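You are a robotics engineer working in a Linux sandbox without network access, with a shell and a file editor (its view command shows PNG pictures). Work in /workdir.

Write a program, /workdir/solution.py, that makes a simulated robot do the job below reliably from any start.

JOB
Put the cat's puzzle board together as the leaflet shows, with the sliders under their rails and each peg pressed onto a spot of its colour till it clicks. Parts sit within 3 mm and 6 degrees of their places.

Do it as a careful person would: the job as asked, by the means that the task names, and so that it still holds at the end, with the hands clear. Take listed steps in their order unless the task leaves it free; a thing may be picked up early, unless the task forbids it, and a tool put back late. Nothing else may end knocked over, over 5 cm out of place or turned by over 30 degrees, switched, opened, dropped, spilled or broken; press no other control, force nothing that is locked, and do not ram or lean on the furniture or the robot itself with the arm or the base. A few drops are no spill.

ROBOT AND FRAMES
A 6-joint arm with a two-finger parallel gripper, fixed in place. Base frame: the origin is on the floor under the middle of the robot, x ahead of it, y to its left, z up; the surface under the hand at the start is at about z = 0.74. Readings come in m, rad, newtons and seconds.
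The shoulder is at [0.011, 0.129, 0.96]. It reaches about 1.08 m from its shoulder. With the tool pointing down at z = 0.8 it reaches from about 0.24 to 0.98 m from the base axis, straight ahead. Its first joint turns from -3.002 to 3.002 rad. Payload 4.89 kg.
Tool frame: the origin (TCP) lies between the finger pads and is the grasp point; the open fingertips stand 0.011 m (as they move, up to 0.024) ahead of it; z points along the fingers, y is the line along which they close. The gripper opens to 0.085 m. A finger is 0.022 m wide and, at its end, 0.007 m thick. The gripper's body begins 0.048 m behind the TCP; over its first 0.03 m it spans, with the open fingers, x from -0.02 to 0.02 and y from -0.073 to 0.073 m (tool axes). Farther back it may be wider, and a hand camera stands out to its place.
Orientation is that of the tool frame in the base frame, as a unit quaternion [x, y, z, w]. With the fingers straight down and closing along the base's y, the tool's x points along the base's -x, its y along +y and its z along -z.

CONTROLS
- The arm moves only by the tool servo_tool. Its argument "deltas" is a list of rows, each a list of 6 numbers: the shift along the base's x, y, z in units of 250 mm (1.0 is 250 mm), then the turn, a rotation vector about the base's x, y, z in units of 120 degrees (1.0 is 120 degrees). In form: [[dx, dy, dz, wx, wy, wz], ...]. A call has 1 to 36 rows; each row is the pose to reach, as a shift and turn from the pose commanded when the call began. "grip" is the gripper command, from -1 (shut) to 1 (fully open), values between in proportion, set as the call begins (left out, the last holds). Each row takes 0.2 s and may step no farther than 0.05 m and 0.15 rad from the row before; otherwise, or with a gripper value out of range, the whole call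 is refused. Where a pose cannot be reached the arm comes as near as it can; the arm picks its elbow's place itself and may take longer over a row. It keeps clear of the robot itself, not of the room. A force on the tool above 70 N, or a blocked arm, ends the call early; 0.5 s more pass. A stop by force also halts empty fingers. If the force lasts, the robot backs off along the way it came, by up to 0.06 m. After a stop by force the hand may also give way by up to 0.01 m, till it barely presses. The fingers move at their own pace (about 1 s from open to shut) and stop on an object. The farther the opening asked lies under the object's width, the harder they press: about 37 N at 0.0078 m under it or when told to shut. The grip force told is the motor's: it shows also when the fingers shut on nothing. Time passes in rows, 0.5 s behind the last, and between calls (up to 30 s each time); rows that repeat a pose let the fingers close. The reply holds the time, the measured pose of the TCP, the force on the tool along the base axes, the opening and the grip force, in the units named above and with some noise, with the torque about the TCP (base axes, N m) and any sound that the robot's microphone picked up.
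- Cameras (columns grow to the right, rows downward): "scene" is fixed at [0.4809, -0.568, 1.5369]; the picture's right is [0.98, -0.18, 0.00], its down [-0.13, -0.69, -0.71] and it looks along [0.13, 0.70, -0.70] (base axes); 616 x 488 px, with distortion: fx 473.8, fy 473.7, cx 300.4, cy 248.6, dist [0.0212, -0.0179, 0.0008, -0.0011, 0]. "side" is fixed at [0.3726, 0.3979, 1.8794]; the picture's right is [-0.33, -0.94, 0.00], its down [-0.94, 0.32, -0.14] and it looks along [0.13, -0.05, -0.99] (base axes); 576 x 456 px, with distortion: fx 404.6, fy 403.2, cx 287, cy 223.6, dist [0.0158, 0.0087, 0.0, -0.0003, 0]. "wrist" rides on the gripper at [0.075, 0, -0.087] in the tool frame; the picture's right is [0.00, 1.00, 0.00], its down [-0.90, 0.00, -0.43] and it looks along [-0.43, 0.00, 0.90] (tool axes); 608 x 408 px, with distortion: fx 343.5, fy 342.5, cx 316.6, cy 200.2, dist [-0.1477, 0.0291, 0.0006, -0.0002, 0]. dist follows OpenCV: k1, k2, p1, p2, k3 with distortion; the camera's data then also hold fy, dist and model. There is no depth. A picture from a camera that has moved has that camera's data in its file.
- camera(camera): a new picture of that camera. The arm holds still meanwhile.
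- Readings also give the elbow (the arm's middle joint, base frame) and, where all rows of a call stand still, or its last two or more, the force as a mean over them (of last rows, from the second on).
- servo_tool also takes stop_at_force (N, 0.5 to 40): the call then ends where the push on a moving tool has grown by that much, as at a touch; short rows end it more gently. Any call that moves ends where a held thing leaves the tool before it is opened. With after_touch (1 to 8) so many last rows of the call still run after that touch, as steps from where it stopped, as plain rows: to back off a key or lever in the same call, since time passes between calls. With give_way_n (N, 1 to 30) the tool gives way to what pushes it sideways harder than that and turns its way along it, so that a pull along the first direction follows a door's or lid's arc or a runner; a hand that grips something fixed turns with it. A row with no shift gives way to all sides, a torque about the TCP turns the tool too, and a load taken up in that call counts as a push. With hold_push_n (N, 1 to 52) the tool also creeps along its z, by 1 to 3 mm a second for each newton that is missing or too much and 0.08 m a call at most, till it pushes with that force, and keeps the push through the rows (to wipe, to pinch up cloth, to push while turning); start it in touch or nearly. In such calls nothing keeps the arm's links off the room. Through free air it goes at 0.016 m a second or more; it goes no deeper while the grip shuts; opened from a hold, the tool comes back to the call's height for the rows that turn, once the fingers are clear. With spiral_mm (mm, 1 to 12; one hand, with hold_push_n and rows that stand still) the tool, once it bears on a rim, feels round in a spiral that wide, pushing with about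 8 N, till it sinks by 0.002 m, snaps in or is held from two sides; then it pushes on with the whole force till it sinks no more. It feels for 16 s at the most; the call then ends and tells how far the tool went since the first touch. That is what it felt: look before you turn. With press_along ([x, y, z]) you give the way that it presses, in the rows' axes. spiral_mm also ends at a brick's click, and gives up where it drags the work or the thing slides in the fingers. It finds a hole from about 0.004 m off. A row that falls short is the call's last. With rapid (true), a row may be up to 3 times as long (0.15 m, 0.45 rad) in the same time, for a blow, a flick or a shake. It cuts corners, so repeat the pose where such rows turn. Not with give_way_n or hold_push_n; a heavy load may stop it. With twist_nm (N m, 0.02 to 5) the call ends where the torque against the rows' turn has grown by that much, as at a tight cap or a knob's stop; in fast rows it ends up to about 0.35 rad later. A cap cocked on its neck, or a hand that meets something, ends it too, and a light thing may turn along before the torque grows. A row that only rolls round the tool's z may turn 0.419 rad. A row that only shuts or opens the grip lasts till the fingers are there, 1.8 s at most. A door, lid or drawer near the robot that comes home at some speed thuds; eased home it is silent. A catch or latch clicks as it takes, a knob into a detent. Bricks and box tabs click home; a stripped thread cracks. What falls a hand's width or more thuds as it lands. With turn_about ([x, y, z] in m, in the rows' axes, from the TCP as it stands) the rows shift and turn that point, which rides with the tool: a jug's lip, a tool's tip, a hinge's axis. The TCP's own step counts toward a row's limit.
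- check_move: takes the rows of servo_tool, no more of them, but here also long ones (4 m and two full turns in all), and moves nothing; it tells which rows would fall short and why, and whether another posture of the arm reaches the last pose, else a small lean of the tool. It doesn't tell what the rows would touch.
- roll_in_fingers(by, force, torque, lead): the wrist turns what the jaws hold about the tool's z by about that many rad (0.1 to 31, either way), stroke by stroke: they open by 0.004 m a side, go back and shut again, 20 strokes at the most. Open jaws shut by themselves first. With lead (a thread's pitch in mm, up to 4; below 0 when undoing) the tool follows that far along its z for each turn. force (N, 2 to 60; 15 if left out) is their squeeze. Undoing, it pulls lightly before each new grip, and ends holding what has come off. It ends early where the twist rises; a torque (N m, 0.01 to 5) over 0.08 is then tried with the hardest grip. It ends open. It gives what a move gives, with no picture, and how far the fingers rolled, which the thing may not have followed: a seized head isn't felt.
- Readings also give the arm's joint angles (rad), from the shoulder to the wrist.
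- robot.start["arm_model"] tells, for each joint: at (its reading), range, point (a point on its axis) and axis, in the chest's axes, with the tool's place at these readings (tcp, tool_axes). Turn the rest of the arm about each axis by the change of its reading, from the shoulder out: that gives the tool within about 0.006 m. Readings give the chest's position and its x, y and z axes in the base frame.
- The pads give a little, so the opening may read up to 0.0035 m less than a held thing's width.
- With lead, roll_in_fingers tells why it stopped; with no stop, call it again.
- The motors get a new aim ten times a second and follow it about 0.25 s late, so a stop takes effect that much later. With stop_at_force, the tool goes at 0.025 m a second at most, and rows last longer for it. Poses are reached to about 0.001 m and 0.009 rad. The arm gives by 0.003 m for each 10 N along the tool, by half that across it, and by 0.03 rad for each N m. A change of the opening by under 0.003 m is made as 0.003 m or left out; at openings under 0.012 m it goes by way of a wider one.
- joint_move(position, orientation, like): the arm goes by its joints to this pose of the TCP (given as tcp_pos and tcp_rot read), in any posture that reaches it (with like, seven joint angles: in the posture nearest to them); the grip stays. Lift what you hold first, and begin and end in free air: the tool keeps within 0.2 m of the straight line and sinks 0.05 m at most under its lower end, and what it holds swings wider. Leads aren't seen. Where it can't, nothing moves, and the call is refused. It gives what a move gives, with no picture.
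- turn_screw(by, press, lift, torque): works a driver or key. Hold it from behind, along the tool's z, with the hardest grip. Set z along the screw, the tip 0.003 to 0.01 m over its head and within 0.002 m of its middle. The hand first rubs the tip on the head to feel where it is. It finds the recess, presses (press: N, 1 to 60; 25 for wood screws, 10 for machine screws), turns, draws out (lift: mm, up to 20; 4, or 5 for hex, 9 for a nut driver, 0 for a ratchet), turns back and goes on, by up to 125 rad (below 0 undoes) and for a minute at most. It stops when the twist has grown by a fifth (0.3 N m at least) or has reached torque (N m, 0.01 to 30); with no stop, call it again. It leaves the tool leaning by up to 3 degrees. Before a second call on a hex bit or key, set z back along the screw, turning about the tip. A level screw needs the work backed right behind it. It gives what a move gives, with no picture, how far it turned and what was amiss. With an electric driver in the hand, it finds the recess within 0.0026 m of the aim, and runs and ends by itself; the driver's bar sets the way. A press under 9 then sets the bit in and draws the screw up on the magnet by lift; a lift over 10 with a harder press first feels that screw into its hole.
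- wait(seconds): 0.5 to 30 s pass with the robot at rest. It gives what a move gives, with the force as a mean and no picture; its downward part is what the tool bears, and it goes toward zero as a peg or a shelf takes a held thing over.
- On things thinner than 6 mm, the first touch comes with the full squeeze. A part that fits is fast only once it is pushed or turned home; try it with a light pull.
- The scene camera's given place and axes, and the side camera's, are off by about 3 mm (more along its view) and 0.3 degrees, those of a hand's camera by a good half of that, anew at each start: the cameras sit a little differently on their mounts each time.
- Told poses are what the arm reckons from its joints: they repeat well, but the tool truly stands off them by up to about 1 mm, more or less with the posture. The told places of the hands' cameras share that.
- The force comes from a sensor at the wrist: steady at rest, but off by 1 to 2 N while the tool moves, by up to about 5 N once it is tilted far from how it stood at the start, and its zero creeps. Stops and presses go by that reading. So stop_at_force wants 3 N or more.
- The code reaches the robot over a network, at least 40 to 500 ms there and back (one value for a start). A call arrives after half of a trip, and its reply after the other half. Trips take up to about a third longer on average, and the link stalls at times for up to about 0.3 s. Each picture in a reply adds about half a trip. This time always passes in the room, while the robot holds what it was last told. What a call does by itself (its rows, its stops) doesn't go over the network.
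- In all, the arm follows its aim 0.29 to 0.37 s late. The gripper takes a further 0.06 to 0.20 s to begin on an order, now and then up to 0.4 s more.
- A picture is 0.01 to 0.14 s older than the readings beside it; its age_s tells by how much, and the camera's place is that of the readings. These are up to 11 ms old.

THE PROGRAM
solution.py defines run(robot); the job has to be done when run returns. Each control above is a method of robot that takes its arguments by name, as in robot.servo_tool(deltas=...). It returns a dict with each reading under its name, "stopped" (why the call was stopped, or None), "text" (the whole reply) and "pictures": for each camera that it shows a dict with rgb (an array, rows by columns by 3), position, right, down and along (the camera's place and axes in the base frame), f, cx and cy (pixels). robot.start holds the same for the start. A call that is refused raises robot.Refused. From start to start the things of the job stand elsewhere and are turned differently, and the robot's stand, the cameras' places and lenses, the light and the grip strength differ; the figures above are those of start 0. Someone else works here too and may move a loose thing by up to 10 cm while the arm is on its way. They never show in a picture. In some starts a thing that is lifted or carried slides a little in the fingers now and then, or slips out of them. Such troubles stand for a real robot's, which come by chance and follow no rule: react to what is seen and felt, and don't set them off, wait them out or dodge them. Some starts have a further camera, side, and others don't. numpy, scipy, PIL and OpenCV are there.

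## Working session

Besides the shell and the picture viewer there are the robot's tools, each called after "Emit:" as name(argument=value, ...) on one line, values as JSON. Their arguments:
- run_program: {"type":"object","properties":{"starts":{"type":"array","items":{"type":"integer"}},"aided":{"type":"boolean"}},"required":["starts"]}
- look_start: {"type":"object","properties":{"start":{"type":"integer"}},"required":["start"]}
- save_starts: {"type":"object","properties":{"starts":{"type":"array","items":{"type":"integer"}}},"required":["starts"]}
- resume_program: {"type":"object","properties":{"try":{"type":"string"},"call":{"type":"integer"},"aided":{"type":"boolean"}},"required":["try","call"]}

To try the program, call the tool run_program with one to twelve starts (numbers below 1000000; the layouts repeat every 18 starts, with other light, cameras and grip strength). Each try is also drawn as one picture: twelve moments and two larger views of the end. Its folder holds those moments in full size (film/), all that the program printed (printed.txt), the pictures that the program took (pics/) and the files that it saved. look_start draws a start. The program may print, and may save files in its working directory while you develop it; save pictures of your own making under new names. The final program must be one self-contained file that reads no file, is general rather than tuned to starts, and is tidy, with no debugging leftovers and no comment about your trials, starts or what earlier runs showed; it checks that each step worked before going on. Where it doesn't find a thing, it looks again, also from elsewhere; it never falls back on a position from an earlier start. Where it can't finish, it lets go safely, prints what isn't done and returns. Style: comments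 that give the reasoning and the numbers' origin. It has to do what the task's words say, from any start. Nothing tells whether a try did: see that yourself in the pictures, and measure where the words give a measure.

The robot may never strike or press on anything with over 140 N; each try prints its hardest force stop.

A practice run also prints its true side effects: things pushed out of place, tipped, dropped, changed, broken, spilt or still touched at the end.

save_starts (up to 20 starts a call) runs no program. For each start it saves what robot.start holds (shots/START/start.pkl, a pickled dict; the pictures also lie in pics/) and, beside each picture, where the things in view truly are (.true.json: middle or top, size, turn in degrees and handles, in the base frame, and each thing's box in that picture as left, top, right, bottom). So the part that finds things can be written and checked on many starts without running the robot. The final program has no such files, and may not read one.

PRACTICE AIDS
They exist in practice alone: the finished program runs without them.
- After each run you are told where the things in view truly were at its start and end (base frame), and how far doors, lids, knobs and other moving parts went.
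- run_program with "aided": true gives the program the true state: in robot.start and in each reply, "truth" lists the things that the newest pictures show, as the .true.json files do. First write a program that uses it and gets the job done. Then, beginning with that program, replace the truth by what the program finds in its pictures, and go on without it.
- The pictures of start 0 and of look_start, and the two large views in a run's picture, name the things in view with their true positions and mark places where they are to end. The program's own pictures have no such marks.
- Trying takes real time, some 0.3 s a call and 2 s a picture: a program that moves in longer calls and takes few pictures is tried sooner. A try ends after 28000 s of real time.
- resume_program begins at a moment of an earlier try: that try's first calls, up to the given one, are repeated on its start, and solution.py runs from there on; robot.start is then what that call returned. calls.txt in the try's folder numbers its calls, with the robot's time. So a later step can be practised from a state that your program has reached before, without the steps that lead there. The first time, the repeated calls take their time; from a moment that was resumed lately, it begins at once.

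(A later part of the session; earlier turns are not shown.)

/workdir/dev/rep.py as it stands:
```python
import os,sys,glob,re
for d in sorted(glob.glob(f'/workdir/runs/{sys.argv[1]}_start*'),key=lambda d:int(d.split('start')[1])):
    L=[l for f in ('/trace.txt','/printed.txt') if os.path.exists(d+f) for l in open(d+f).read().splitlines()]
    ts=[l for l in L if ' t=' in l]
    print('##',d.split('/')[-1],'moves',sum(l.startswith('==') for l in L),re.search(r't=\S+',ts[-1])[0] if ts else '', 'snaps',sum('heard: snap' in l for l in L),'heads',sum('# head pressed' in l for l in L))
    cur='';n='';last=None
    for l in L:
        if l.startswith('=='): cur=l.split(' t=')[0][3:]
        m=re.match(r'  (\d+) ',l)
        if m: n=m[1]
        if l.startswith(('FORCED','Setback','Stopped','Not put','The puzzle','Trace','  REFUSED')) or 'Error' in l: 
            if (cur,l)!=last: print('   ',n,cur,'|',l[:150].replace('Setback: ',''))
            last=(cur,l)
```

Emit:
run_program(starts=[110,111,112,113,114,115,116,117,300,302], aided=true)

```text
start 110: the program ran to its end; ended at 1555 s after 898 calls; force stops 0; side effects: none; picture: runs/045_start110/film.png
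truly, at the start (base frame, m): puzzle board middle [0.82, 0.062, 0.758], turned -91.0 degrees; red slider middle [0.777, -0.257, 0.753], turned 59.0 degrees; yellow slider middle [0.699, -0.19, 0.753], turned -97.0 degrees; blue slider middle [0.704, -0.464, 0.753], turned 59.0 degrees; stop pin middle [0.93, -0.215, 0.761], turned -120.0 degrees; notched upright middle [0.647, 0.291, 0.782], turned -87.0 degrees; notched upright middle [0.938, 0.305, 0.782], turned -64.0 degrees; notched upright middle [1.023, 0.248, 0.782], turned 118.0 degrees; green treat drum middle [0.841, 0.345, 0.759], turned 30.0 degrees; purple treat drum middle [0.645, 0.056, 0.759], turned -119.0 degrees; treat cup middle [0.903, 0.446, 0.758], turned -178.0 degrees; cup cover middle [0.8, -0.161, 0.755], turned -128.0 degrees; treat cup middle [0.672, 0.437, 0.758], turned 175.0 degrees; cup cover middle [0.871, -0.512, 0.755], turned 176.0 degrees; tall orange peg middle [0.995, -0.057, 0.75], turned -51.0 degrees; short teal peg middle [0.657, -0.288, 0.75], turned -125.0 degrees
truly, at the end (base frame, m): puzzle board middle [0.814, 0.061, 0.758], turned -90.0 degrees; red slider middle [0.75, 0.166, 0.777], turned 90.0 degrees; yellow slider middle [0.751, 0.113, 0.777], turned -90.0 degrees; blue slider middle [0.751, 0.063, 0.777], turned 90.0 degrees; stop pin middle [0.751, 0.013, 0.768], turned -120.0 degrees; notched upright middle [0.878, 0.025, 0.789], turned -90.0 degrees; notched upright middle [0.879, 0.189, 0.789], turned -90.0 degrees; notched upright middle [0.878, 0.107, 0.79], turned 90.0 degrees; green treat drum middle [0.879, 0.149, 0.82], turned 90.0 degrees; purple treat drum middle [0.879, 0.065, 0.82], turned -90.0 degrees; treat cup middle [0.877, -0.056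, 0.765], turned 153.0 degrees; cup cover middle [0.877, -0.057, 0.791], turned -128.0 degrees; treat cup middle [0.813, -0.056, 0.765], turned 131.0 degrees; cup cover middle [0.813, -0.057, 0.791], turned -169.0 degrees; tall orange peg middle [0.816, 0.122, 0.793], turned 73.0 degrees; short teal peg middle [0.816, 0.011, 0.781], turned 106.0 degrees
The puzzle is put together.

start 111: the program ran to its end; ended at 1741 s after 849 calls; force stops 0; side effects: cpuz purple on the floor; picture: runs/045_start111/film.png
truly, at the start (base frame, m): puzzle board middle [0.84, 0.046, 0.758], turned 92.0 degrees; red slider middle [0.947, -0.208, 0.753], turned -70.0 degrees; yellow slider middle [0.682, -0.084, 0.753], turned -126.0 degrees; blue slider middle [0.846, -0.32, 0.753], turned 17.0 degrees; stop pin middle [0.781, -0.356, 0.761], turned 140.0 degrees; notched upright middle [0.743, 0.33, 0.782], turned -92.0 degrees; notched upright middle [0.684, 0.392, 0.782], turned -81.0 degrees; notched upright middle [0.884, 0.282, 0.782], turned -8.0 degrees; green treat drum middle [0.874, 0.363, 0.759], turned 41.0 degrees; purple treat drum middle [0.826, 0.488, 0.759], turned 90.0 degrees; treat cup middle [0.677, 0.063, 0.758], turned 65.0 degrees; cup cover middle [0.948, -0.375, 0.755], turned 31.0 degrees; treat cup middle [0.67, 0.272, 0.758], turned 90.0 degrees; cup cover middle [0.841, -0.471, 0.755], turned 72.0 degrees; tall orange peg middle [0.996, 0.007, 0.75], turned -22.0 degrees; short teal peg middle [0.831, -0.158, 0.75], turned 87.0 degrees
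truly, at the end (base frame, m): puzzle board middle [0.839, 0.046, 0.758], turned 91.0 degrees; red slider middle [0.905, -0.055, 0.777], turned -88.0 degrees; yellow slider middle [0.904, -0.005, 0.777], turned -88.0 degrees; blue slider middle [0.903, 0.046, 0.777], turned 92.0 degrees; stop pin middle [0.902, 0.096, 0.768], turned 171.0 degrees; notched upright middle [0.776, -0.002, 0.789], turned -89.0 degrees; notched upright middle [0.774, 0.08, 0.789], turned -89.0 degrees; notched upright middle [0.778, -0.084, 0.789], turned -89.0 degrees; green treat drum middle [0.874, 0.363, 0.759], turned 41.0 degrees; purple treat drum middle [0.335, -0.048, 0.019], turned 21.0 degrees; treat cup middle [0.677, 0.063, 0.758], turned 65.0 degrees; cup cover middle [0.948, -0.375, 0.755], turned 31.0 degrees; treat cup middle [0.67, 0.272, 0.758], turned 90.0 degrees; cup cover middle [0.841, -0.471, 0.755], turned 72.0 degrees; tall orange peg middle [0.84, -0.089, 0.793], turned 113.0 degrees; short teal peg middle [0.839, -0.052, 0.781], turned -48.0 degrees
Stopped: too many setbacks
Not put in: purple drum, green drum, cup, cup, cover, cover

start 112: the program ran to its end; ended at 1367 s after 729 calls; force stops 0; side effects: none; picture: runs/045_start112/film.png
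truly, at the start (base frame, m): puzzle board middle [0.686, -0.153, 0.758], turned -173.0 degrees; red slider middle [0.722, -0.556, 0.753], turned 112.0 degrees; yellow slider middle [0.589, -0.572, 0.753], turned 167.0 degrees; blue slider middle [0.687, -0.429, 0.753], turned -69.0 degrees; stop pin middle [0.576, -0.307, 0.761], turned 130.0 degrees; notched upright middle [0.569, 0.137, 0.782], turned 151.0 degrees; notched upright middle [0.487, -0.026, 0.782], turned -18.0 degrees; notched upright middle [0.822, 0.193, 0.782], turned -29.0 degrees; green treat drum middle [0.864, 0.069, 0.759], turned 8.0 degrees; purple treat drum middle [0.716, 0.047, 0.759], turned -4.0 degrees; treat cup middle [0.585, 0.046, 0.758], turned -94.0 degrees; cup cover middle [0.503, -0.375, 0.755], turned -82.0 degrees; treat cup middle [0.619, 0.208, 0.758], turned -72.0 degrees; cup cover middle [0.651, -0.344, 0.755], turned -125.0 degrees; tall orange peg middle [0.576, -0.506, 0.75], turned -14.0 degrees; short teal peg middle [0.891, -0.509, 0.75], turned 122.0 degrees
truly, at the end (base frame, m): puzzle board middle [0.687, -0.152, 0.758], turned -173.0 degrees; red slider middle [0.78, -0.076, 0.777], turned -173.0 degrees; yellow slider middle [0.73, -0.083, 0.777], turned -173.0 degrees; blue slider middle [0.679, -0.088, 0.777], turned 7.0 degrees; stop pin middle [0.632, -0.094, 0.768], turned 151.0 degrees; notched upright middle [0.658, -0.22, 0.789], turned -173.0 degrees; notched upright middle [0.821, -0.201, 0.789], turned 7.0 degrees; notched upright middle [0.74, -0.21, 0.789], turned 6.0 degrees; green treat drum middle [0.781, -0.205, 0.819], turned 7.0 degrees; purple treat drum middle [0.7, -0.215, 0.819], turned 7.0 degrees; treat cup middle [0.577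, -0.226, 0.765], turned -117.0 degrees; cup cover middle [0.57, -0.163, 0.791], turned -32.0 degrees; treat cup middle [0.57, -0.163, 0.765], turned -145.0 degrees; cup cover middle [0.577, -0.227, 0.791], turned -118.0 degrees; tall orange peg middle [0.747, -0.147, 0.793], turned 141.0 degrees; short teal peg middle [0.784, -0.143, 0.781], turned -84.0 degrees
The puzzle is put together.

start 113: the program ran to its end; ended at 1025 s after 575 calls; force stops 0; side effects: none; picture: runs/045_start113/film.png
truly, at the start (base frame, m): puzzle board middle [0.824, 0.171, 0.758], turned -94.0 degrees; red slider middle [0.911, -0.336, 0.753], turned -116.0 degrees; yellow slider middle [0.677, -0.057, 0.753], turned -18.0 degrees; blue slider middle [0.811, -0.241, 0.753], turned -102.0 degrees; stop pin middle [0.634, 0.209, 0.761], turned 89.0 degrees; notched upright middle [0.913, 0.569, 0.782], turned 122.0 degrees; notched upright middle [0.78, 0.441, 0.782], turned -124.0 degrees; notched upright middle [0.735, 0.524, 0.782], turned -155.0 degrees; green treat drum middle [0.702, 0.604, 0.759], turned 32.0 degrees; purple treat drum middle [0.988, 0.471, 0.759], turned -120.0 degrees; treat cup middle [0.643, 0.363, 0.758], turned -87.0 degrees; cup cover middle [0.66, 0.139, 0.755], turned 151.0 degrees; treat cup middle [0.713, 0.45, 0.758], turned -20.0 degrees; cup cover middle [1.002, -0.128, 0.755], turned -76.0 degrees; tall orange peg middle [0.994, 0.117, 0.75], turned -49.0 degrees; short teal peg middle [0.826, -0.343, 0.75], turned 88.0 degrees
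truly, at the end (base frame, m): puzzle board middle [0.824, 0.171, 0.758], turned -94.0 degrees; red slider middle [0.768, 0.278, 0.777], turned -94.0 degrees; yellow slider middle [0.764, 0.228, 0.777], turned -93.0 degrees; blue slider middle [0.76, 0.177, 0.777], turned -94.0 degrees; stop pin middle [0.757, 0.127, 0.768], turned 85.0 degrees; notched upright middle [0.913, 0.569, 0.782], turned 122.0 degrees; notched upright middle [0.78, 0.441, 0.782], turned -124.0 degrees; notched upright middle [0.735, 0.524, 0.782], turned -155.0 degrees; green treat drum middle [0.702, 0.604, 0.759], turned 32.0 degrees; purple treat drum middle [0.988, 0.471, 0.759], turned -120.0 degrees; treat cup middle [0.643, 0.363, 0.758], turned -87.0 degrees; cup cover middle [0.66, 0.139, 0.755], turned 151.0 degrees; treat cup middle [0.713, 0.45, 0.758], turned -20.0 degrees; cup cover middle [1.002, -0.128, 0.755], turned -76.0 degrees; tall orange peg middle [0.994, 0.117, 0.75], turned -49.0 degrees; short teal peg middle [0.814, 0.047, 0.757], turned 32.0 degrees
Stopped: too many setbacks
Not put in: teal peg, orange peg, orange peg, orange peg, upright, upright, upright, purple drum, green drum, cup, cup, cover, cover

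start 114: the program ran to its end; ended at 1464 s after 793 calls; force stops 0; side effects: none; picture: runs/045_start114/film.png
truly, at the start (base frame, m): puzzle board middle [0.74, 0.05, 0.758], turned -90.0 degrees; red slider middle [0.594, -0.448, 0.753], turned -37.0 degrees; yellow slider middle [0.565, -0.152, 0.753], turned 79.0 degrees; blue slider middle [0.699, -0.392, 0.753], turned -145.0 degrees; stop pin middle [0.664, -0.152, 0.761], turned 146.0 degrees; notched upright middle [0.595, 0.131, 0.782], turned -63.0 degrees; notched upright middle [0.584, 0.372, 0.782], turned 79.0 degrees; notched upright middle [0.675, 0.463, 0.782], turned 68.0 degrees; green treat drum middle [0.762, 0.511, 0.759], turned -89.0 degrees; purple treat drum middle [0.559, -0.011, 0.759], turned 35.0 degrees; treat cup middle [0.566, 0.262, 0.758], turned -167.0 degrees; cup cover middle [0.619, -0.31, 0.755], turned -30.0 degrees; treat cup middle [0.697, 0.3, 0.758], turned -20.0 degrees; cup cover middle [1.045, -0.236, 0.755], turned 149.0 degrees; tall orange peg middle [0.748, -0.278, 0.75], turned -4.0 degrees; short teal peg middle [0.523, -0.218, 0.75], turned 95.0 degrees
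truly, at the end (base frame, m): puzzle board middle [0.74, 0.051, 0.758], turned -90.0 degrees; red slider middle [0.676, 0.155, 0.777], turned -88.0 degrees; yellow slider middle [0.676, 0.104, 0.777], turned 90.0 degrees; blue slider middle [0.676, 0.053, 0.777], turned -89.0 degrees; stop pin middle [0.676, 0.003, 0.768], turned 161.0 degrees; notched upright middle [0.804, 0.179, 0.789], turned -90.0 degrees; notched upright middle [0.804, 0.097, 0.789], turned 90.0 degrees; notched upright middle [0.813, -0.029, 0.771], turned 99.0 degrees; green treat drum middle [0.762, 0.511, 0.759], turned -89.0 degrees; purple treat drum middle [0.559, -0.011, 0.759], turned 35.0 degrees; treat cup middle [0.566, 0.262, 0.758], turned -167.0 degrees; cup cover middle [0.619, -0.31, 0.755], turned -30.0 degrees; treat cup middle [0.697, 0.3, 0.758], turned -20.0 degrees; cup cover middle [1.045, -0.236, 0.755], turned 149.0 degrees; tall orange peg middle [0.742, 0.038, 0.793], turned 124.0 degrees; short teal peg middle [0.742, 0.075, 0.782], turned -100.0 degrees
Stopped: too many setbacks
Not put in: upright, purple drum, green drum, cup, cup, cover, cover

start 115: the program ran to its end; ended at 1847 s after 990 calls; force stops 0; side effects: none; picture: runs/045_start115/film.png
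truly, at the start (base frame, m): puzzle board middle [0.853, 0.006, 0.758], turned -89.0 degrees; red slider middle [0.648, -0.333, 0.753], turned 13.0 degrees; yellow slider middle [0.647, -0.246, 0.753], turned -139.0 degrees; blue slider middle [0.731, -0.268, 0.753], turned 162.0 degrees; stop pin middle [0.691, 0.042, 0.761], turned -69.0 degrees; notched upright middle [0.821, 0.351, 0.782], turned 165.0 degrees; notched upright middle [0.79, 0.477, 0.782], turned -129.0 degrees; notched upright middle [0.941, 0.374, 0.782], turned -50.0 degrees; green treat drum middle [0.742, 0.24, 0.759], turned -74.0 degrees; purple treat drum middle [0.962, 0.284, 0.759], turned -87.0 degrees; treat cup middle [0.657, 0.331, 0.758], turned -144.0 degrees; cup cover middle [0.825, -0.235, 0.755], turned 33.0 degrees; treat cup middle [0.706, 0.435, 0.758], turned -88.0 degrees; cup cover middle [0.691, -0.108, 0.755], turned -46.0 degrees; tall orange peg middle [0.943, -0.304, 0.75], turned 4.0 degrees; short teal peg middle [0.743, -0.343, 0.75], turned 117.0 degrees
truly, at the end (base frame, m): puzzle board middle [0.849, 0.013, 0.758], turned -89.0 degrees; red slider middle [0.782, 0.116, 0.777], turned 91.0 degrees; yellow slider middle [0.784, 0.064, 0.777], turned -88.0 degrees; blue slider middle [0.785, 0.014, 0.777], turned 91.0 degrees; stop pin middle [0.786, -0.037, 0.768], turned -67.0 degrees; notched upright middle [0.909, 0.143, 0.79], turned 91.0 degrees; notched upright middle [0.912, 0.06, 0.789], turned 92.0 degrees; notched upright middle [0.888, 0.102, 0.798], turned -89.0 degrees; green treat drum middle [0.742, 0.24, 0.759], turned -74.0 degrees; purple treat drum middle [0.962, 0.284, 0.759], turned -87.0 degrees; treat cup middle [0.657, 0.331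, 0.758], turned -144.0 degrees; cup cover middle [0.825, -0.235, 0.755], turned 33.0 degrees; treat cup middle [0.706, 0.435, 0.758], turned -88.0 degrees; cup cover middle [0.691, -0.108, 0.755], turned -46.0 degrees; tall orange peg middle [0.849, 0.074, 0.793], turned 120.0 degrees; short teal peg middle [0.85, 0.037, 0.781], turned -44.0 degrees
Stopped: too many setbacks
Not put in: upright, purple drum, green drum, cup, cup, cover, cover

start 116: the program ran to its end; ended at 1464 s after 698 calls; force stops 0; side effects: none; picture: runs/045_start116/film.png
truly, at the start (base frame, m): puzzle board middle [0.849, 0.036, 0.758], turned -94.0 degrees; red slider middle [0.752, -0.304, 0.753], turned -113.0 degrees; yellow slider middle [0.587, -0.381, 0.753], turned 120.0 degrees; blue slider middle [0.669, -0.35, 0.753], turned 165.0 degrees; stop pin middle [0.614, -0.081, 0.761], turned -91.0 degrees; notched upright middle [0.678, 0.2, 0.782], turned 61.0 degrees; notched upright middle [0.959, 0.456, 0.782], turned -8.0 degrees; notched upright middle [0.903, 0.325, 0.782], turned 50.0 degrees; green treat drum middle [0.685, 0.451, 0.759], turned 60.0 degrees; purple treat drum middle [0.878, 0.417, 0.759], turned 83.0 degrees; treat cup middle [0.57, 0.162, 0.758], turned -167.0 degrees; cup cover middle [0.832, -0.238, 0.755], turned 57.0 degrees; treat cup middle [0.768, 0.348, 0.758], turned -167.0 degrees; cup cover middle [1.026, -0.228, 0.755], turned -155.0 degrees; tall orange peg middle [0.678, -0.107, 0.75], turned -156.0 degrees; short teal peg middle [0.747, -0.184, 0.75], turned -54.0 degrees
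truly, at the end (base frame, m): puzzle board middle [0.849, 0.036, 0.758], turned -95.0 degrees; red slider middle [0.793, 0.145, 0.777], turned -95.0 degrees; yellow slider middle [0.789, 0.094, 0.777], turned 85.0 degrees; blue slider middle [0.785, 0.042, 0.777], turned -95.0 degrees; stop pin middle [0.781, -0.007, 0.768], turned -81.0 degrees; notched upright middle [0.678, 0.2, 0.782], turned 61.0 degrees; notched upright middle [0.959, 0.456, 0.782], turned -8.0 degrees; notched upright middle [0.903, 0.325, 0.782], turned 50.0 degrees; green treat drum middle [0.685, 0.451, 0.759], turned 60.0 degrees; purple treat drum middle [0.878, 0.417, 0.759], turned 83.0 degrees; treat cup middle [0.57, 0.162, 0.758], turned -167.0 degrees; cup cover middle [0.832, -0.238, 0.755], turned 57.0 degrees; treat cup middle [0.768, 0.348, 0.758], turned -167.0 degrees; cup cover middle [1.026, -0.228, 0.755], turned -155.0 degrees; tall orange peg middle [0.862, 0.17, 0.793], turned 26.0 degrees; short teal peg middle [0.859, 0.134, 0.781], turned 55.0 degrees
Stopped: too many setbacks
Not put in: orange peg, orange peg, upright, upright, upright, purple drum, green drum, cup, cup, cover, cover

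start 117: the program ran to its end; ended at 1469 s after 782 calls; force stops 0; side effects: none; picture: runs/045_start117/film.png
truly, at the start (base frame, m): puzzle board middle [0.838, 0.084, 0.758], turned -89.0 degrees; red slider middle [1.044, -0.3, 0.753], turned 95.0 degrees; yellow slider middle [0.764, -0.403, 0.753], turned 171.0 degrees; blue slider middle [0.975, -0.371, 0.753], turned -18.0 degrees; stop pin middle [0.637, 0.163, 0.761], turned -179.0 degrees; notched upright middle [0.766, 0.322, 0.782], turned 30.0 degrees; notched upright middle [0.974, 0.092, 0.782], turned 178.0 degrees; notched upright middle [0.972, 0.281, 0.782], turned -54.0 degrees; green treat drum middle [0.668, 0.384, 0.759], turned 107.0 degrees; purple treat drum middle [0.694, 0.544, 0.759], turned -35.0 degrees; treat cup middle [0.949, 0.346, 0.758], turned 79.0 degrees; cup cover middle [0.835, -0.238, 0.755], turned -121.0 degrees; treat cup middle [0.669, 0.222, 0.758], turned 151.0 degrees; cup cover middle [0.655, 0.088, 0.755], turned -116.0 degrees; tall orange peg middle [0.746, -0.319, 0.75], turned 76.0 degrees; short teal peg middle [0.779, -0.156, 0.75], turned 50.0 degrees
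truly, at the end (base frame, m): puzzle board middle [0.835, 0.084, 0.758], turned -89.0 degrees; red slider middle [0.769, 0.188, 0.777], turned 91.0 degrees; yellow slider middle [0.771, 0.137, 0.777], turned -89.0 degrees; blue slider middle [0.771, 0.086, 0.777], turned 91.0 degrees; stop pin middle [0.772, 0.035, 0.768], turned 166.0 degrees; notched upright middle [0.9, 0.049, 0.789], turned 91.0 degrees; notched upright middle [0.897, 0.213, 0.789], turned -89.0 degrees; notched upright middle [0.898, 0.131, 0.789], turned -89.0 degrees; green treat drum middle [0.898, 0.173, 0.82], turned 91.0 degrees; purple treat drum middle [0.899, 0.091, 0.82], turned -89.0 degrees; treat cup middle [0.899, -0.032, 0.765], turned 65.0 degrees; cup cover middle [0.9, -0.032, 0.791], turned -105.0 degrees; treat cup middle [0.836, -0.033, 0.765], turned 120.0 degrees; cup cover middle [0.836, -0.033, 0.791], turned -129.0 degrees; tall orange peg middle [0.837, 0.071, 0.793], turned -88.0 degrees; short teal peg middle [0.835, 0.182, 0.781], turned -178.0 degrees
The puzzle is put together.

start 300: the program ran to its end; ended at 1040 s after 429 calls; force stops 0; side effects: none; picture: runs/045_start300/film.png
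truly, at the start (base frame, m): puzzle board middle [0.761, -0.063, 0.758], turned -95.0 degrees; red slider middle [0.843, -0.514, 0.753], turned 121.0 degrees; yellow slider middle [0.576, -0.025, 0.753], turned 60.0 degrees; blue slider middle [0.725, -0.534, 0.753], turned -93.0 degrees; stop pin middle [0.929, 0.024, 0.761], turned 139.0 degrees; notched upright middle [0.752, 0.313, 0.782], turned 24.0 degrees; notched upright middle [0.641, 0.264, 0.782], turned -173.0 degrees; notched upright middle [0.594, 0.375, 0.782], turned -173.0 degrees; green treat drum middle [0.699, 0.164, 0.759], turned -89.0 degrees; purple treat drum middle [0.96, 0.298, 0.759], turned 82.0 degrees; treat cup middle [0.77, 0.231, 0.758], turned -24.0 degrees; cup cover middle [0.689, -0.305, 0.755], turned -28.0 degrees; treat cup middle [0.941, 0.172, 0.758], turned -28.0 degrees; cup cover middle [0.595, -0.419, 0.755], turned 136.0 degrees; tall orange peg middle [0.999, -0.062, 0.75], turned 102.0 degrees; short teal peg middle [0.928, -0.124, 0.75], turned 0.0 degrees
truly, at the end (base frame, m): puzzle board middle [0.76, -0.063, 0.758], turned -95.0 degrees; red slider middle [0.706, 0.046, 0.777], turned 86.0 degrees; yellow slider middle [0.701, -0.006, 0.777], turned 85.0 degrees; blue slider middle [0.697, -0.056, 0.777], turned -95.0 degrees; stop pin middle [0.737, -0.082, 0.785], turned 110.0 degrees; notched upright middle [0.752, 0.313, 0.782], turned 24.0 degrees; notched upright middle [0.641, 0.264, 0.782], turned -173.0 degrees; notched upright middle [0.594, 0.375, 0.782], turned -173.0 degrees; green treat drum middle [0.699, 0.164, 0.759], turned -89.0 degrees; purple treat drum middle [0.96, 0.298, 0.759], turned 82.0 degrees; treat cup middle [0.77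, 0.231, 0.758], turned -24.0 degrees; cup cover middle [0.689, -0.305, 0.755], turned -28.0 degrees; treat cup middle [0.941, 0.172, 0.758], turned -28.0 degrees; cup cover middle [0.595, -0.419, 0.755], turned 136.0 degrees; tall orange peg middle [0.999, -0.062, 0.75], turned 102.0 degrees; short teal peg middle [0.928, -0.124, 0.75], turned 0.0 degrees
Stopped: too many setbacks
Not put in: stop pin, teal peg, teal peg, teal peg, orange peg, orange peg, orange peg, upright, upright, upright, purple drum, green drum, cup, cup, cover, cover

start 302: the program ran to its end; ended at 1494 s after 832 calls; force stops 0; side effects: none; picture: runs/045_start302/film.png
truly, at the start (base frame, m): puzzle board middle [0.841, 0.075, 0.758], turned -91.0 degrees; red slider middle [0.932, -0.367, 0.753], turned -16.0 degrees; yellow slider middle [0.677, -0.308, 0.753], turned -133.0 degrees; blue slider middle [0.674, -0.398, 0.753], turned 52.0 degrees; stop pin middle [0.821, -0.132, 0.761], turned 81.0 degrees; notched upright middle [1.013, 0.343, 0.782], turned -79.0 degrees; notched upright middle [0.653, 0.267, 0.782], turned 115.0 degrees; notched upright middle [0.783, 0.351, 0.782], turned -96.0 degrees; green treat drum middle [0.753, 0.524, 0.759], turned 154.0 degrees; purple treat drum middle [0.67, -0.07, 0.759], turned -155.0 degrees; treat cup middle [0.685, 0.119, 0.758], turned 58.0 degrees; cup cover middle [0.888, -0.153, 0.755], turned 10.0 degrees; treat cup middle [0.683, 0.392, 0.758], turned 62.0 degrees; cup cover middle [0.772, -0.268, 0.755], turned 18.0 degrees; tall orange peg middle [0.983, -0.034, 0.75], turned 125.0 degrees; short teal peg middle [1.099, -0.216, 0.75], turned 21.0 degrees
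truly, at the end (base frame, m): puzzle board middle [0.841, 0.076, 0.758], turned -90.0 degrees; red slider middle [0.778, 0.18, 0.777], turned 89.0 degrees; yellow slider middle [0.777, 0.13, 0.777], turned -90.0 degrees; blue slider middle [0.778, 0.079, 0.777], turned 90.0 degrees; stop pin middle [0.776, 0.028, 0.768], turned 81.0 degrees; notched upright middle [0.905, 0.121, 0.79], turned -90.0 degrees; notched upright middle [0.906, 0.203, 0.789], turned 90.0 degrees; notched upright middle [0.905, 0.039, 0.789], turned -90.0 degrees; green treat drum middle [0.906, 0.162, 0.819], turned 90.0 degrees; purple treat drum middle [0.904, 0.08, 0.819], turned 90.0 degrees; treat cup middle [0.903, -0.042, 0.765], turned 42.0 degrees; cup cover middle [0.904, -0.042, 0.791], turned 10.0 degrees; treat cup middle [0.839, -0.042, 0.765], turned 32.0 degrees; cup cover middle [0.839, -0.042, 0.791], turned 32.0 degrees; tall orange peg middle [0.843, 0.21, 0.793], turned 87.0 degrees; short teal peg middle [0.843, 0.1, 0.781], turned 78.0 degrees
The puzzle is put together.
```

```bash
cd /workdir/dev; ls; wc -l src/*.py; cat build.sh; ls ../runs | tail -20; python rep.py 045 | head -150
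```

```text
_all.py
before_tidy.py
board.pkl
build.sh
c1.py
c2.out
c2.py
c3.py
c4.py
c5.py
c6.py
c7.py
c8.py
c9.out
c9.py
colours.py
debug.py
e20.py
e21.py
e22.py
e23.py
e24.py
e30.py
e31.py
e32.py
e33.py
e40.py
e41.py
e42.py
e43.py
e44.py
ed.py
ends.py
final_021.py
final_034.py
fitboard.py
geo.py
h1.py
harness_cup.py
harness_drop.py
harness_drop2.py
harness_look.py
held.py
keep4006
keep77777
lib.py
ls_truth.py
m1.py
meas.py
mk_resume.py
moved.py
pix.pkl
pix.py
rect.py
rep.py
shapes_fit.py
shw.py
solution_010.py
src
src_007
src_008
src_009
src_010
src_015
src_020
src_021
src_022
src_034
src_041
t0.py
t021.txt
t034.txt
t1.py
t10.py
t11.py
t12.py
t13.py
t14.py
t15.py
t16.py
t17.py
t18.py
t19.py
t2.py
t20.py
t21.py
t22.py
t3.py
t30.py
t31.py
t32.py
t33.py
t4.py
t40.py
t41.py
t42.py
t43.py
t44.py
t45.py
t46.py
t47.out
t47.py
t48.py
t49.py
t5.py
t50.py
t6.py
t7.py
t8.py
t9.py
tidy1.py
tr.py
v
world10.pkl
world12.pkl
world13.pkl
world14.pkl
world16.pkl
world17.pkl
world2.pkl
world4.pkl
world5.pkl
world6.pkl
world7.pkl
world9.pkl
x1.py
x2.py
x3.py
x4.py
xlib.py
    90 src/a_geometry.py
   272 src/b_shapes.py
   334 src/c_vision.py
   421 src/d_world.py
   207 src/e_arm.py
   254 src/f_plan.py
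   445 src/g_job.py
  2023 total
#!/bin/sh
cd /workdir/dev
if [ "$1" = final ]; then cat src/*.py | grep -v '^ *note(' > ../solution.py; else cat src/*.py debug.py > ../solution.py; fi
python -c "import ast;ast.parse(open('/workdir/solution.py').read())" && wc -l ../solution.py
041_start103
041_start104
041_start105
041_start106
041_start107
041_start108
041_start109
042_start107
043_start109
044_start106
045_start110
045_start111
045_start112
045_start113
045_start114
045_start115
045_start116
045_start117
045_start300
045_start302
## 045_start110 moves 44 t=1555.3 snaps 6 heads 0
    28 red slider | FORCED DROP red slider on board
    31 red slider | the held thing left the tool
    159 teal peg | FORCED DROP teal peg on board
    162 teal peg | the held thing left the tool
    347 orange peg | FORCED DROP orange peg on board
    350 orange peg | the held thing left the tool
    382 orange peg | the orange peg is no longer where it was
    616 purple drum | FORCED DROP purple drum on board
    619 purple drum | the held thing left the tool
    656 purple drum | FORCED DROP purple drum on board
    659 purple drum | the held thing left the tool
    681 purple drum | stopped in row 16: the held thing left the tool; the commanded pose is now the measured one
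    770 green drum | FORCED DROP green drum on board
    773 green drum | the held thing left the tool
    898 cover | The puzzle is put together.
## 045_start111 moves 28 t=1740.4 snaps 6 heads 0
    28 red slider | FORCED DROP red slider on board
    31 red slider | the held thing left the tool
    514 purple drum | FORCED DROP purple drum on board
    517 purple drum | the held thing left the tool
    555 purple drum | FORCED DROP purple drum on board
    558 purple drum | the held thing left the tool
    584 purple drum | no purple drum can be found
    848 purple drum | Stopped: too many setbacks
    849 purple drum | Not put in: purple drum, green drum, cup, cup, cover, cover
    849 purple drum | Stopped: too many setbacks
    849 purple drum | Not put in: purple drum, green drum, cup, cup, cover, cover
## 045_start112 moves 34 t=1366.7 snaps 6 heads 0
    172 teal peg | the teal peg is no longer where it was
    423 upright | FORCED DROP upright on board
    426 upright | the held thing left the tool
    485 upright | FORCED DROP upright on board
    488 upright | the held thing left the tool
    563 green drum | FORCED DROP green drum on board
    566 green drum | the held thing left the tool
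    642 cup | FORCED DROP cup on board
    645 cup | the held thing left the tool
    729 cover | The puzzle is put together.
## 045_start113 moves 11 t=1025.4 snaps 2 heads 0
    173 teal peg | FORCED DROP teal peg on board
    176 teal peg | the held thing left the tool
    258 teal peg | no teal peg can be found
    574 teal peg | Stopped: too many setbacks
    575 teal peg | Not put in: teal peg, orange peg, orange peg, orange peg, upright, upright, upright, purple drum, green drum, cup, cup, cover, cover
    575 teal peg | Stopped: too many setbacks
    575 teal peg | Not put in: teal peg, orange peg, orange peg, orange peg, upright, upright, upright, purple drum, green drum, cup, cup, cover, cover
## 045_start114 moves 31 t=1463.9 snaps 6 heads 0
    148 teal peg | FORCED DROP teal peg on board
    151 teal peg | the held thing left the tool
    198 teal peg | stopped in row 2: the held thing left the tool; the commanded pose is now the measured one
    451 upright | the upright doesn't find its way in
    466 upright | the arm doesn't get to its pose
    537 upright | FORCED DROP upright on board
    540 upright | the held thing left the tool
    555 upright | the upright is no longer where it was
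    697 upright | no upright can be found
    713 upright | the upright is no longer where it was
    739 upright | no upright can be got at
    792 upright | Stopped: too many setbacks
    793 upright | Not put in: upright, purple drum, green drum, cup, cup, cover, cover
    793 upright | Stopped: too many setbacks
    793 upright | Not put in: upright, purple drum, green drum, cup, cup, cover, cover
## 045_start115 moves 40 t=1846.5 snaps 6 heads 0
    73 blue slider | the jaws didn't get the blue slider
    95 blue slider | FORCED DROP blue slider on board
    98 blue slider | the held thing left the tool
    193 teal peg | FORCED DROP teal peg on board
    196 teal peg | the held thing left the tool
    393 orange peg | FORCED DROP orange peg on board
    396 orange peg | the held thing left the tool
    449 orange peg | stopped in row 7: the held thing left the tool; the commanded pose is now the measured one
    561 orange peg | FORCED DROP orange peg on board
    564 orange peg | the held thing left the tool
    565 orange peg | stopped in row 3: the held thing left the tool; the commanded pose is now the measured one
    618 upright | the upright doesn't find its way in
    622 upright | the upright is fast to the board
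    678 upright | FORCED DROP upright on board
    681 upright | the held thing left the tool
    709 upright | the upright is no longer where it was
    730 upright | stopped in row 1: the held thing left the tool; the commanded pose is now the measured one
    746 upright | the upright is no longer where it was
    768 upright | stopped in row 9: the held thing left the tool; the commanded pose is now the measured one
    832 upright | no upright can be got at
    989 upright | Stopped: too many setbacks
    990 upright | Not put in: upright, purple drum, green drum, cup, cup, cover, cover
    990 upright | Stopped: too many setbacks
    990 upright | Not put in: upright, purple drum, green drum, cup, cup, cover, cover
## 045_start116 moves 28 t=1463.7 snaps 4 heads 0
    78 yellow slider | FORCED DROP yellow slider on board
    81 yellow slider | the held thing left the tool
    359 orange peg | FORCED DROP orange peg on board
    362 orange peg | the held thing left the tool
    384 orange peg | FORCED DROP orange peg on board
    387 orange peg | the held thing left the tool
    425 orange peg | stopped in row 4: the held thing left the tool; the commanded pose is now the measured one
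    466 orange peg | the orange peg has shifted in the jaws
    529 orange peg | FORCED DROP orange peg on board
    532 orange peg | the held thing left the tool
    586 orange peg | the orange peg has shifted in the jaws
    681 orange peg | FORCED DROP orange peg on board
    684 orange peg | the held thing left the tool
    697 orange peg | Stopped: too many setbacks
    698 orange peg | Not put in: orange peg, orange peg, upright, upright, upright, purple drum, green drum, cup, cup, cover, cover
    698 orange peg | Stopped: too many setbacks
    698 orange peg | Not put in: orange peg, orange peg, upright, upright, upright, purple drum, green drum, cup, cup, cover, cover
## 045_start117 moves 37 t=1468.9 snaps 6 heads 0
    67 yellow slider | FORCED DROP yellow slider on board
    70 yellow slider | the held thing left the tool
    266 teal peg | FORCED DROP teal peg on board
    269 teal peg | the held thing left the tool
    344 orange peg | FORCED DROP orange peg on board
    347 orange peg | the held thing left the tool
    535 purple drum | FORCED DROP purple drum on board
    538 purple drum | the held thing left the tool
    577 purple drum | FORCED DROP purple drum on board
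    580 purple drum | the held thing left the tool
    617 purple drum | FORCED DROP purple drum on board
    620 purple drum | the held thing left the tool
    782 cover | The puzzle is put together.
## 045_start300 moves 6 t=1039.4 snaps 0 heads 0
    96 stop pin | FORCED DROP stop pin on board
    99 stop pin | the held thing left the tool
    125 stop pin | no stop pin can be found
    313 stop pin | the stop pin is no longer where it was
    347 stop pin | the jaws didn't get the stop pin
    375 stop pin | no stop pin can be found
    428 stop pin | Stopped: too many setbacks
    429 stop pin | Not put in: stop pin, teal peg, teal peg, teal peg, orange peg, orange peg, orange peg, upright, upright, upright, purple drum, green drum, cup, cup, 
    429 stop pin | Stopped: too many setbacks
    429 stop pin | Not put in: stop pin, teal peg, teal peg, teal peg, orange peg, orange peg, orange peg, upright, upright, upright, purple drum, green drum, cup, cup, 
## 045_start302 moves 40 t=1493.9 snaps 6 heads 0
    43 red slider | the red slider doesn't sit in its place
    105 blue slider | FORCED DROP blue slider on board
    108 blue slider | the held thing left the tool
    359 orange peg | FORCED DROP orange peg on board
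    362 orange peg | the held thing left the tool
    513 upright | FORCED DROP upright on board
    516 upright | the held thing left the tool
    665 green drum | FORCED DROP green drum on board
    668 green drum | the held thing left the tool
    705 green drum | FORCED DROP green drum on board
    708 green drum | the held thing left the tool
    832 cover | The puzzle is put together.
```

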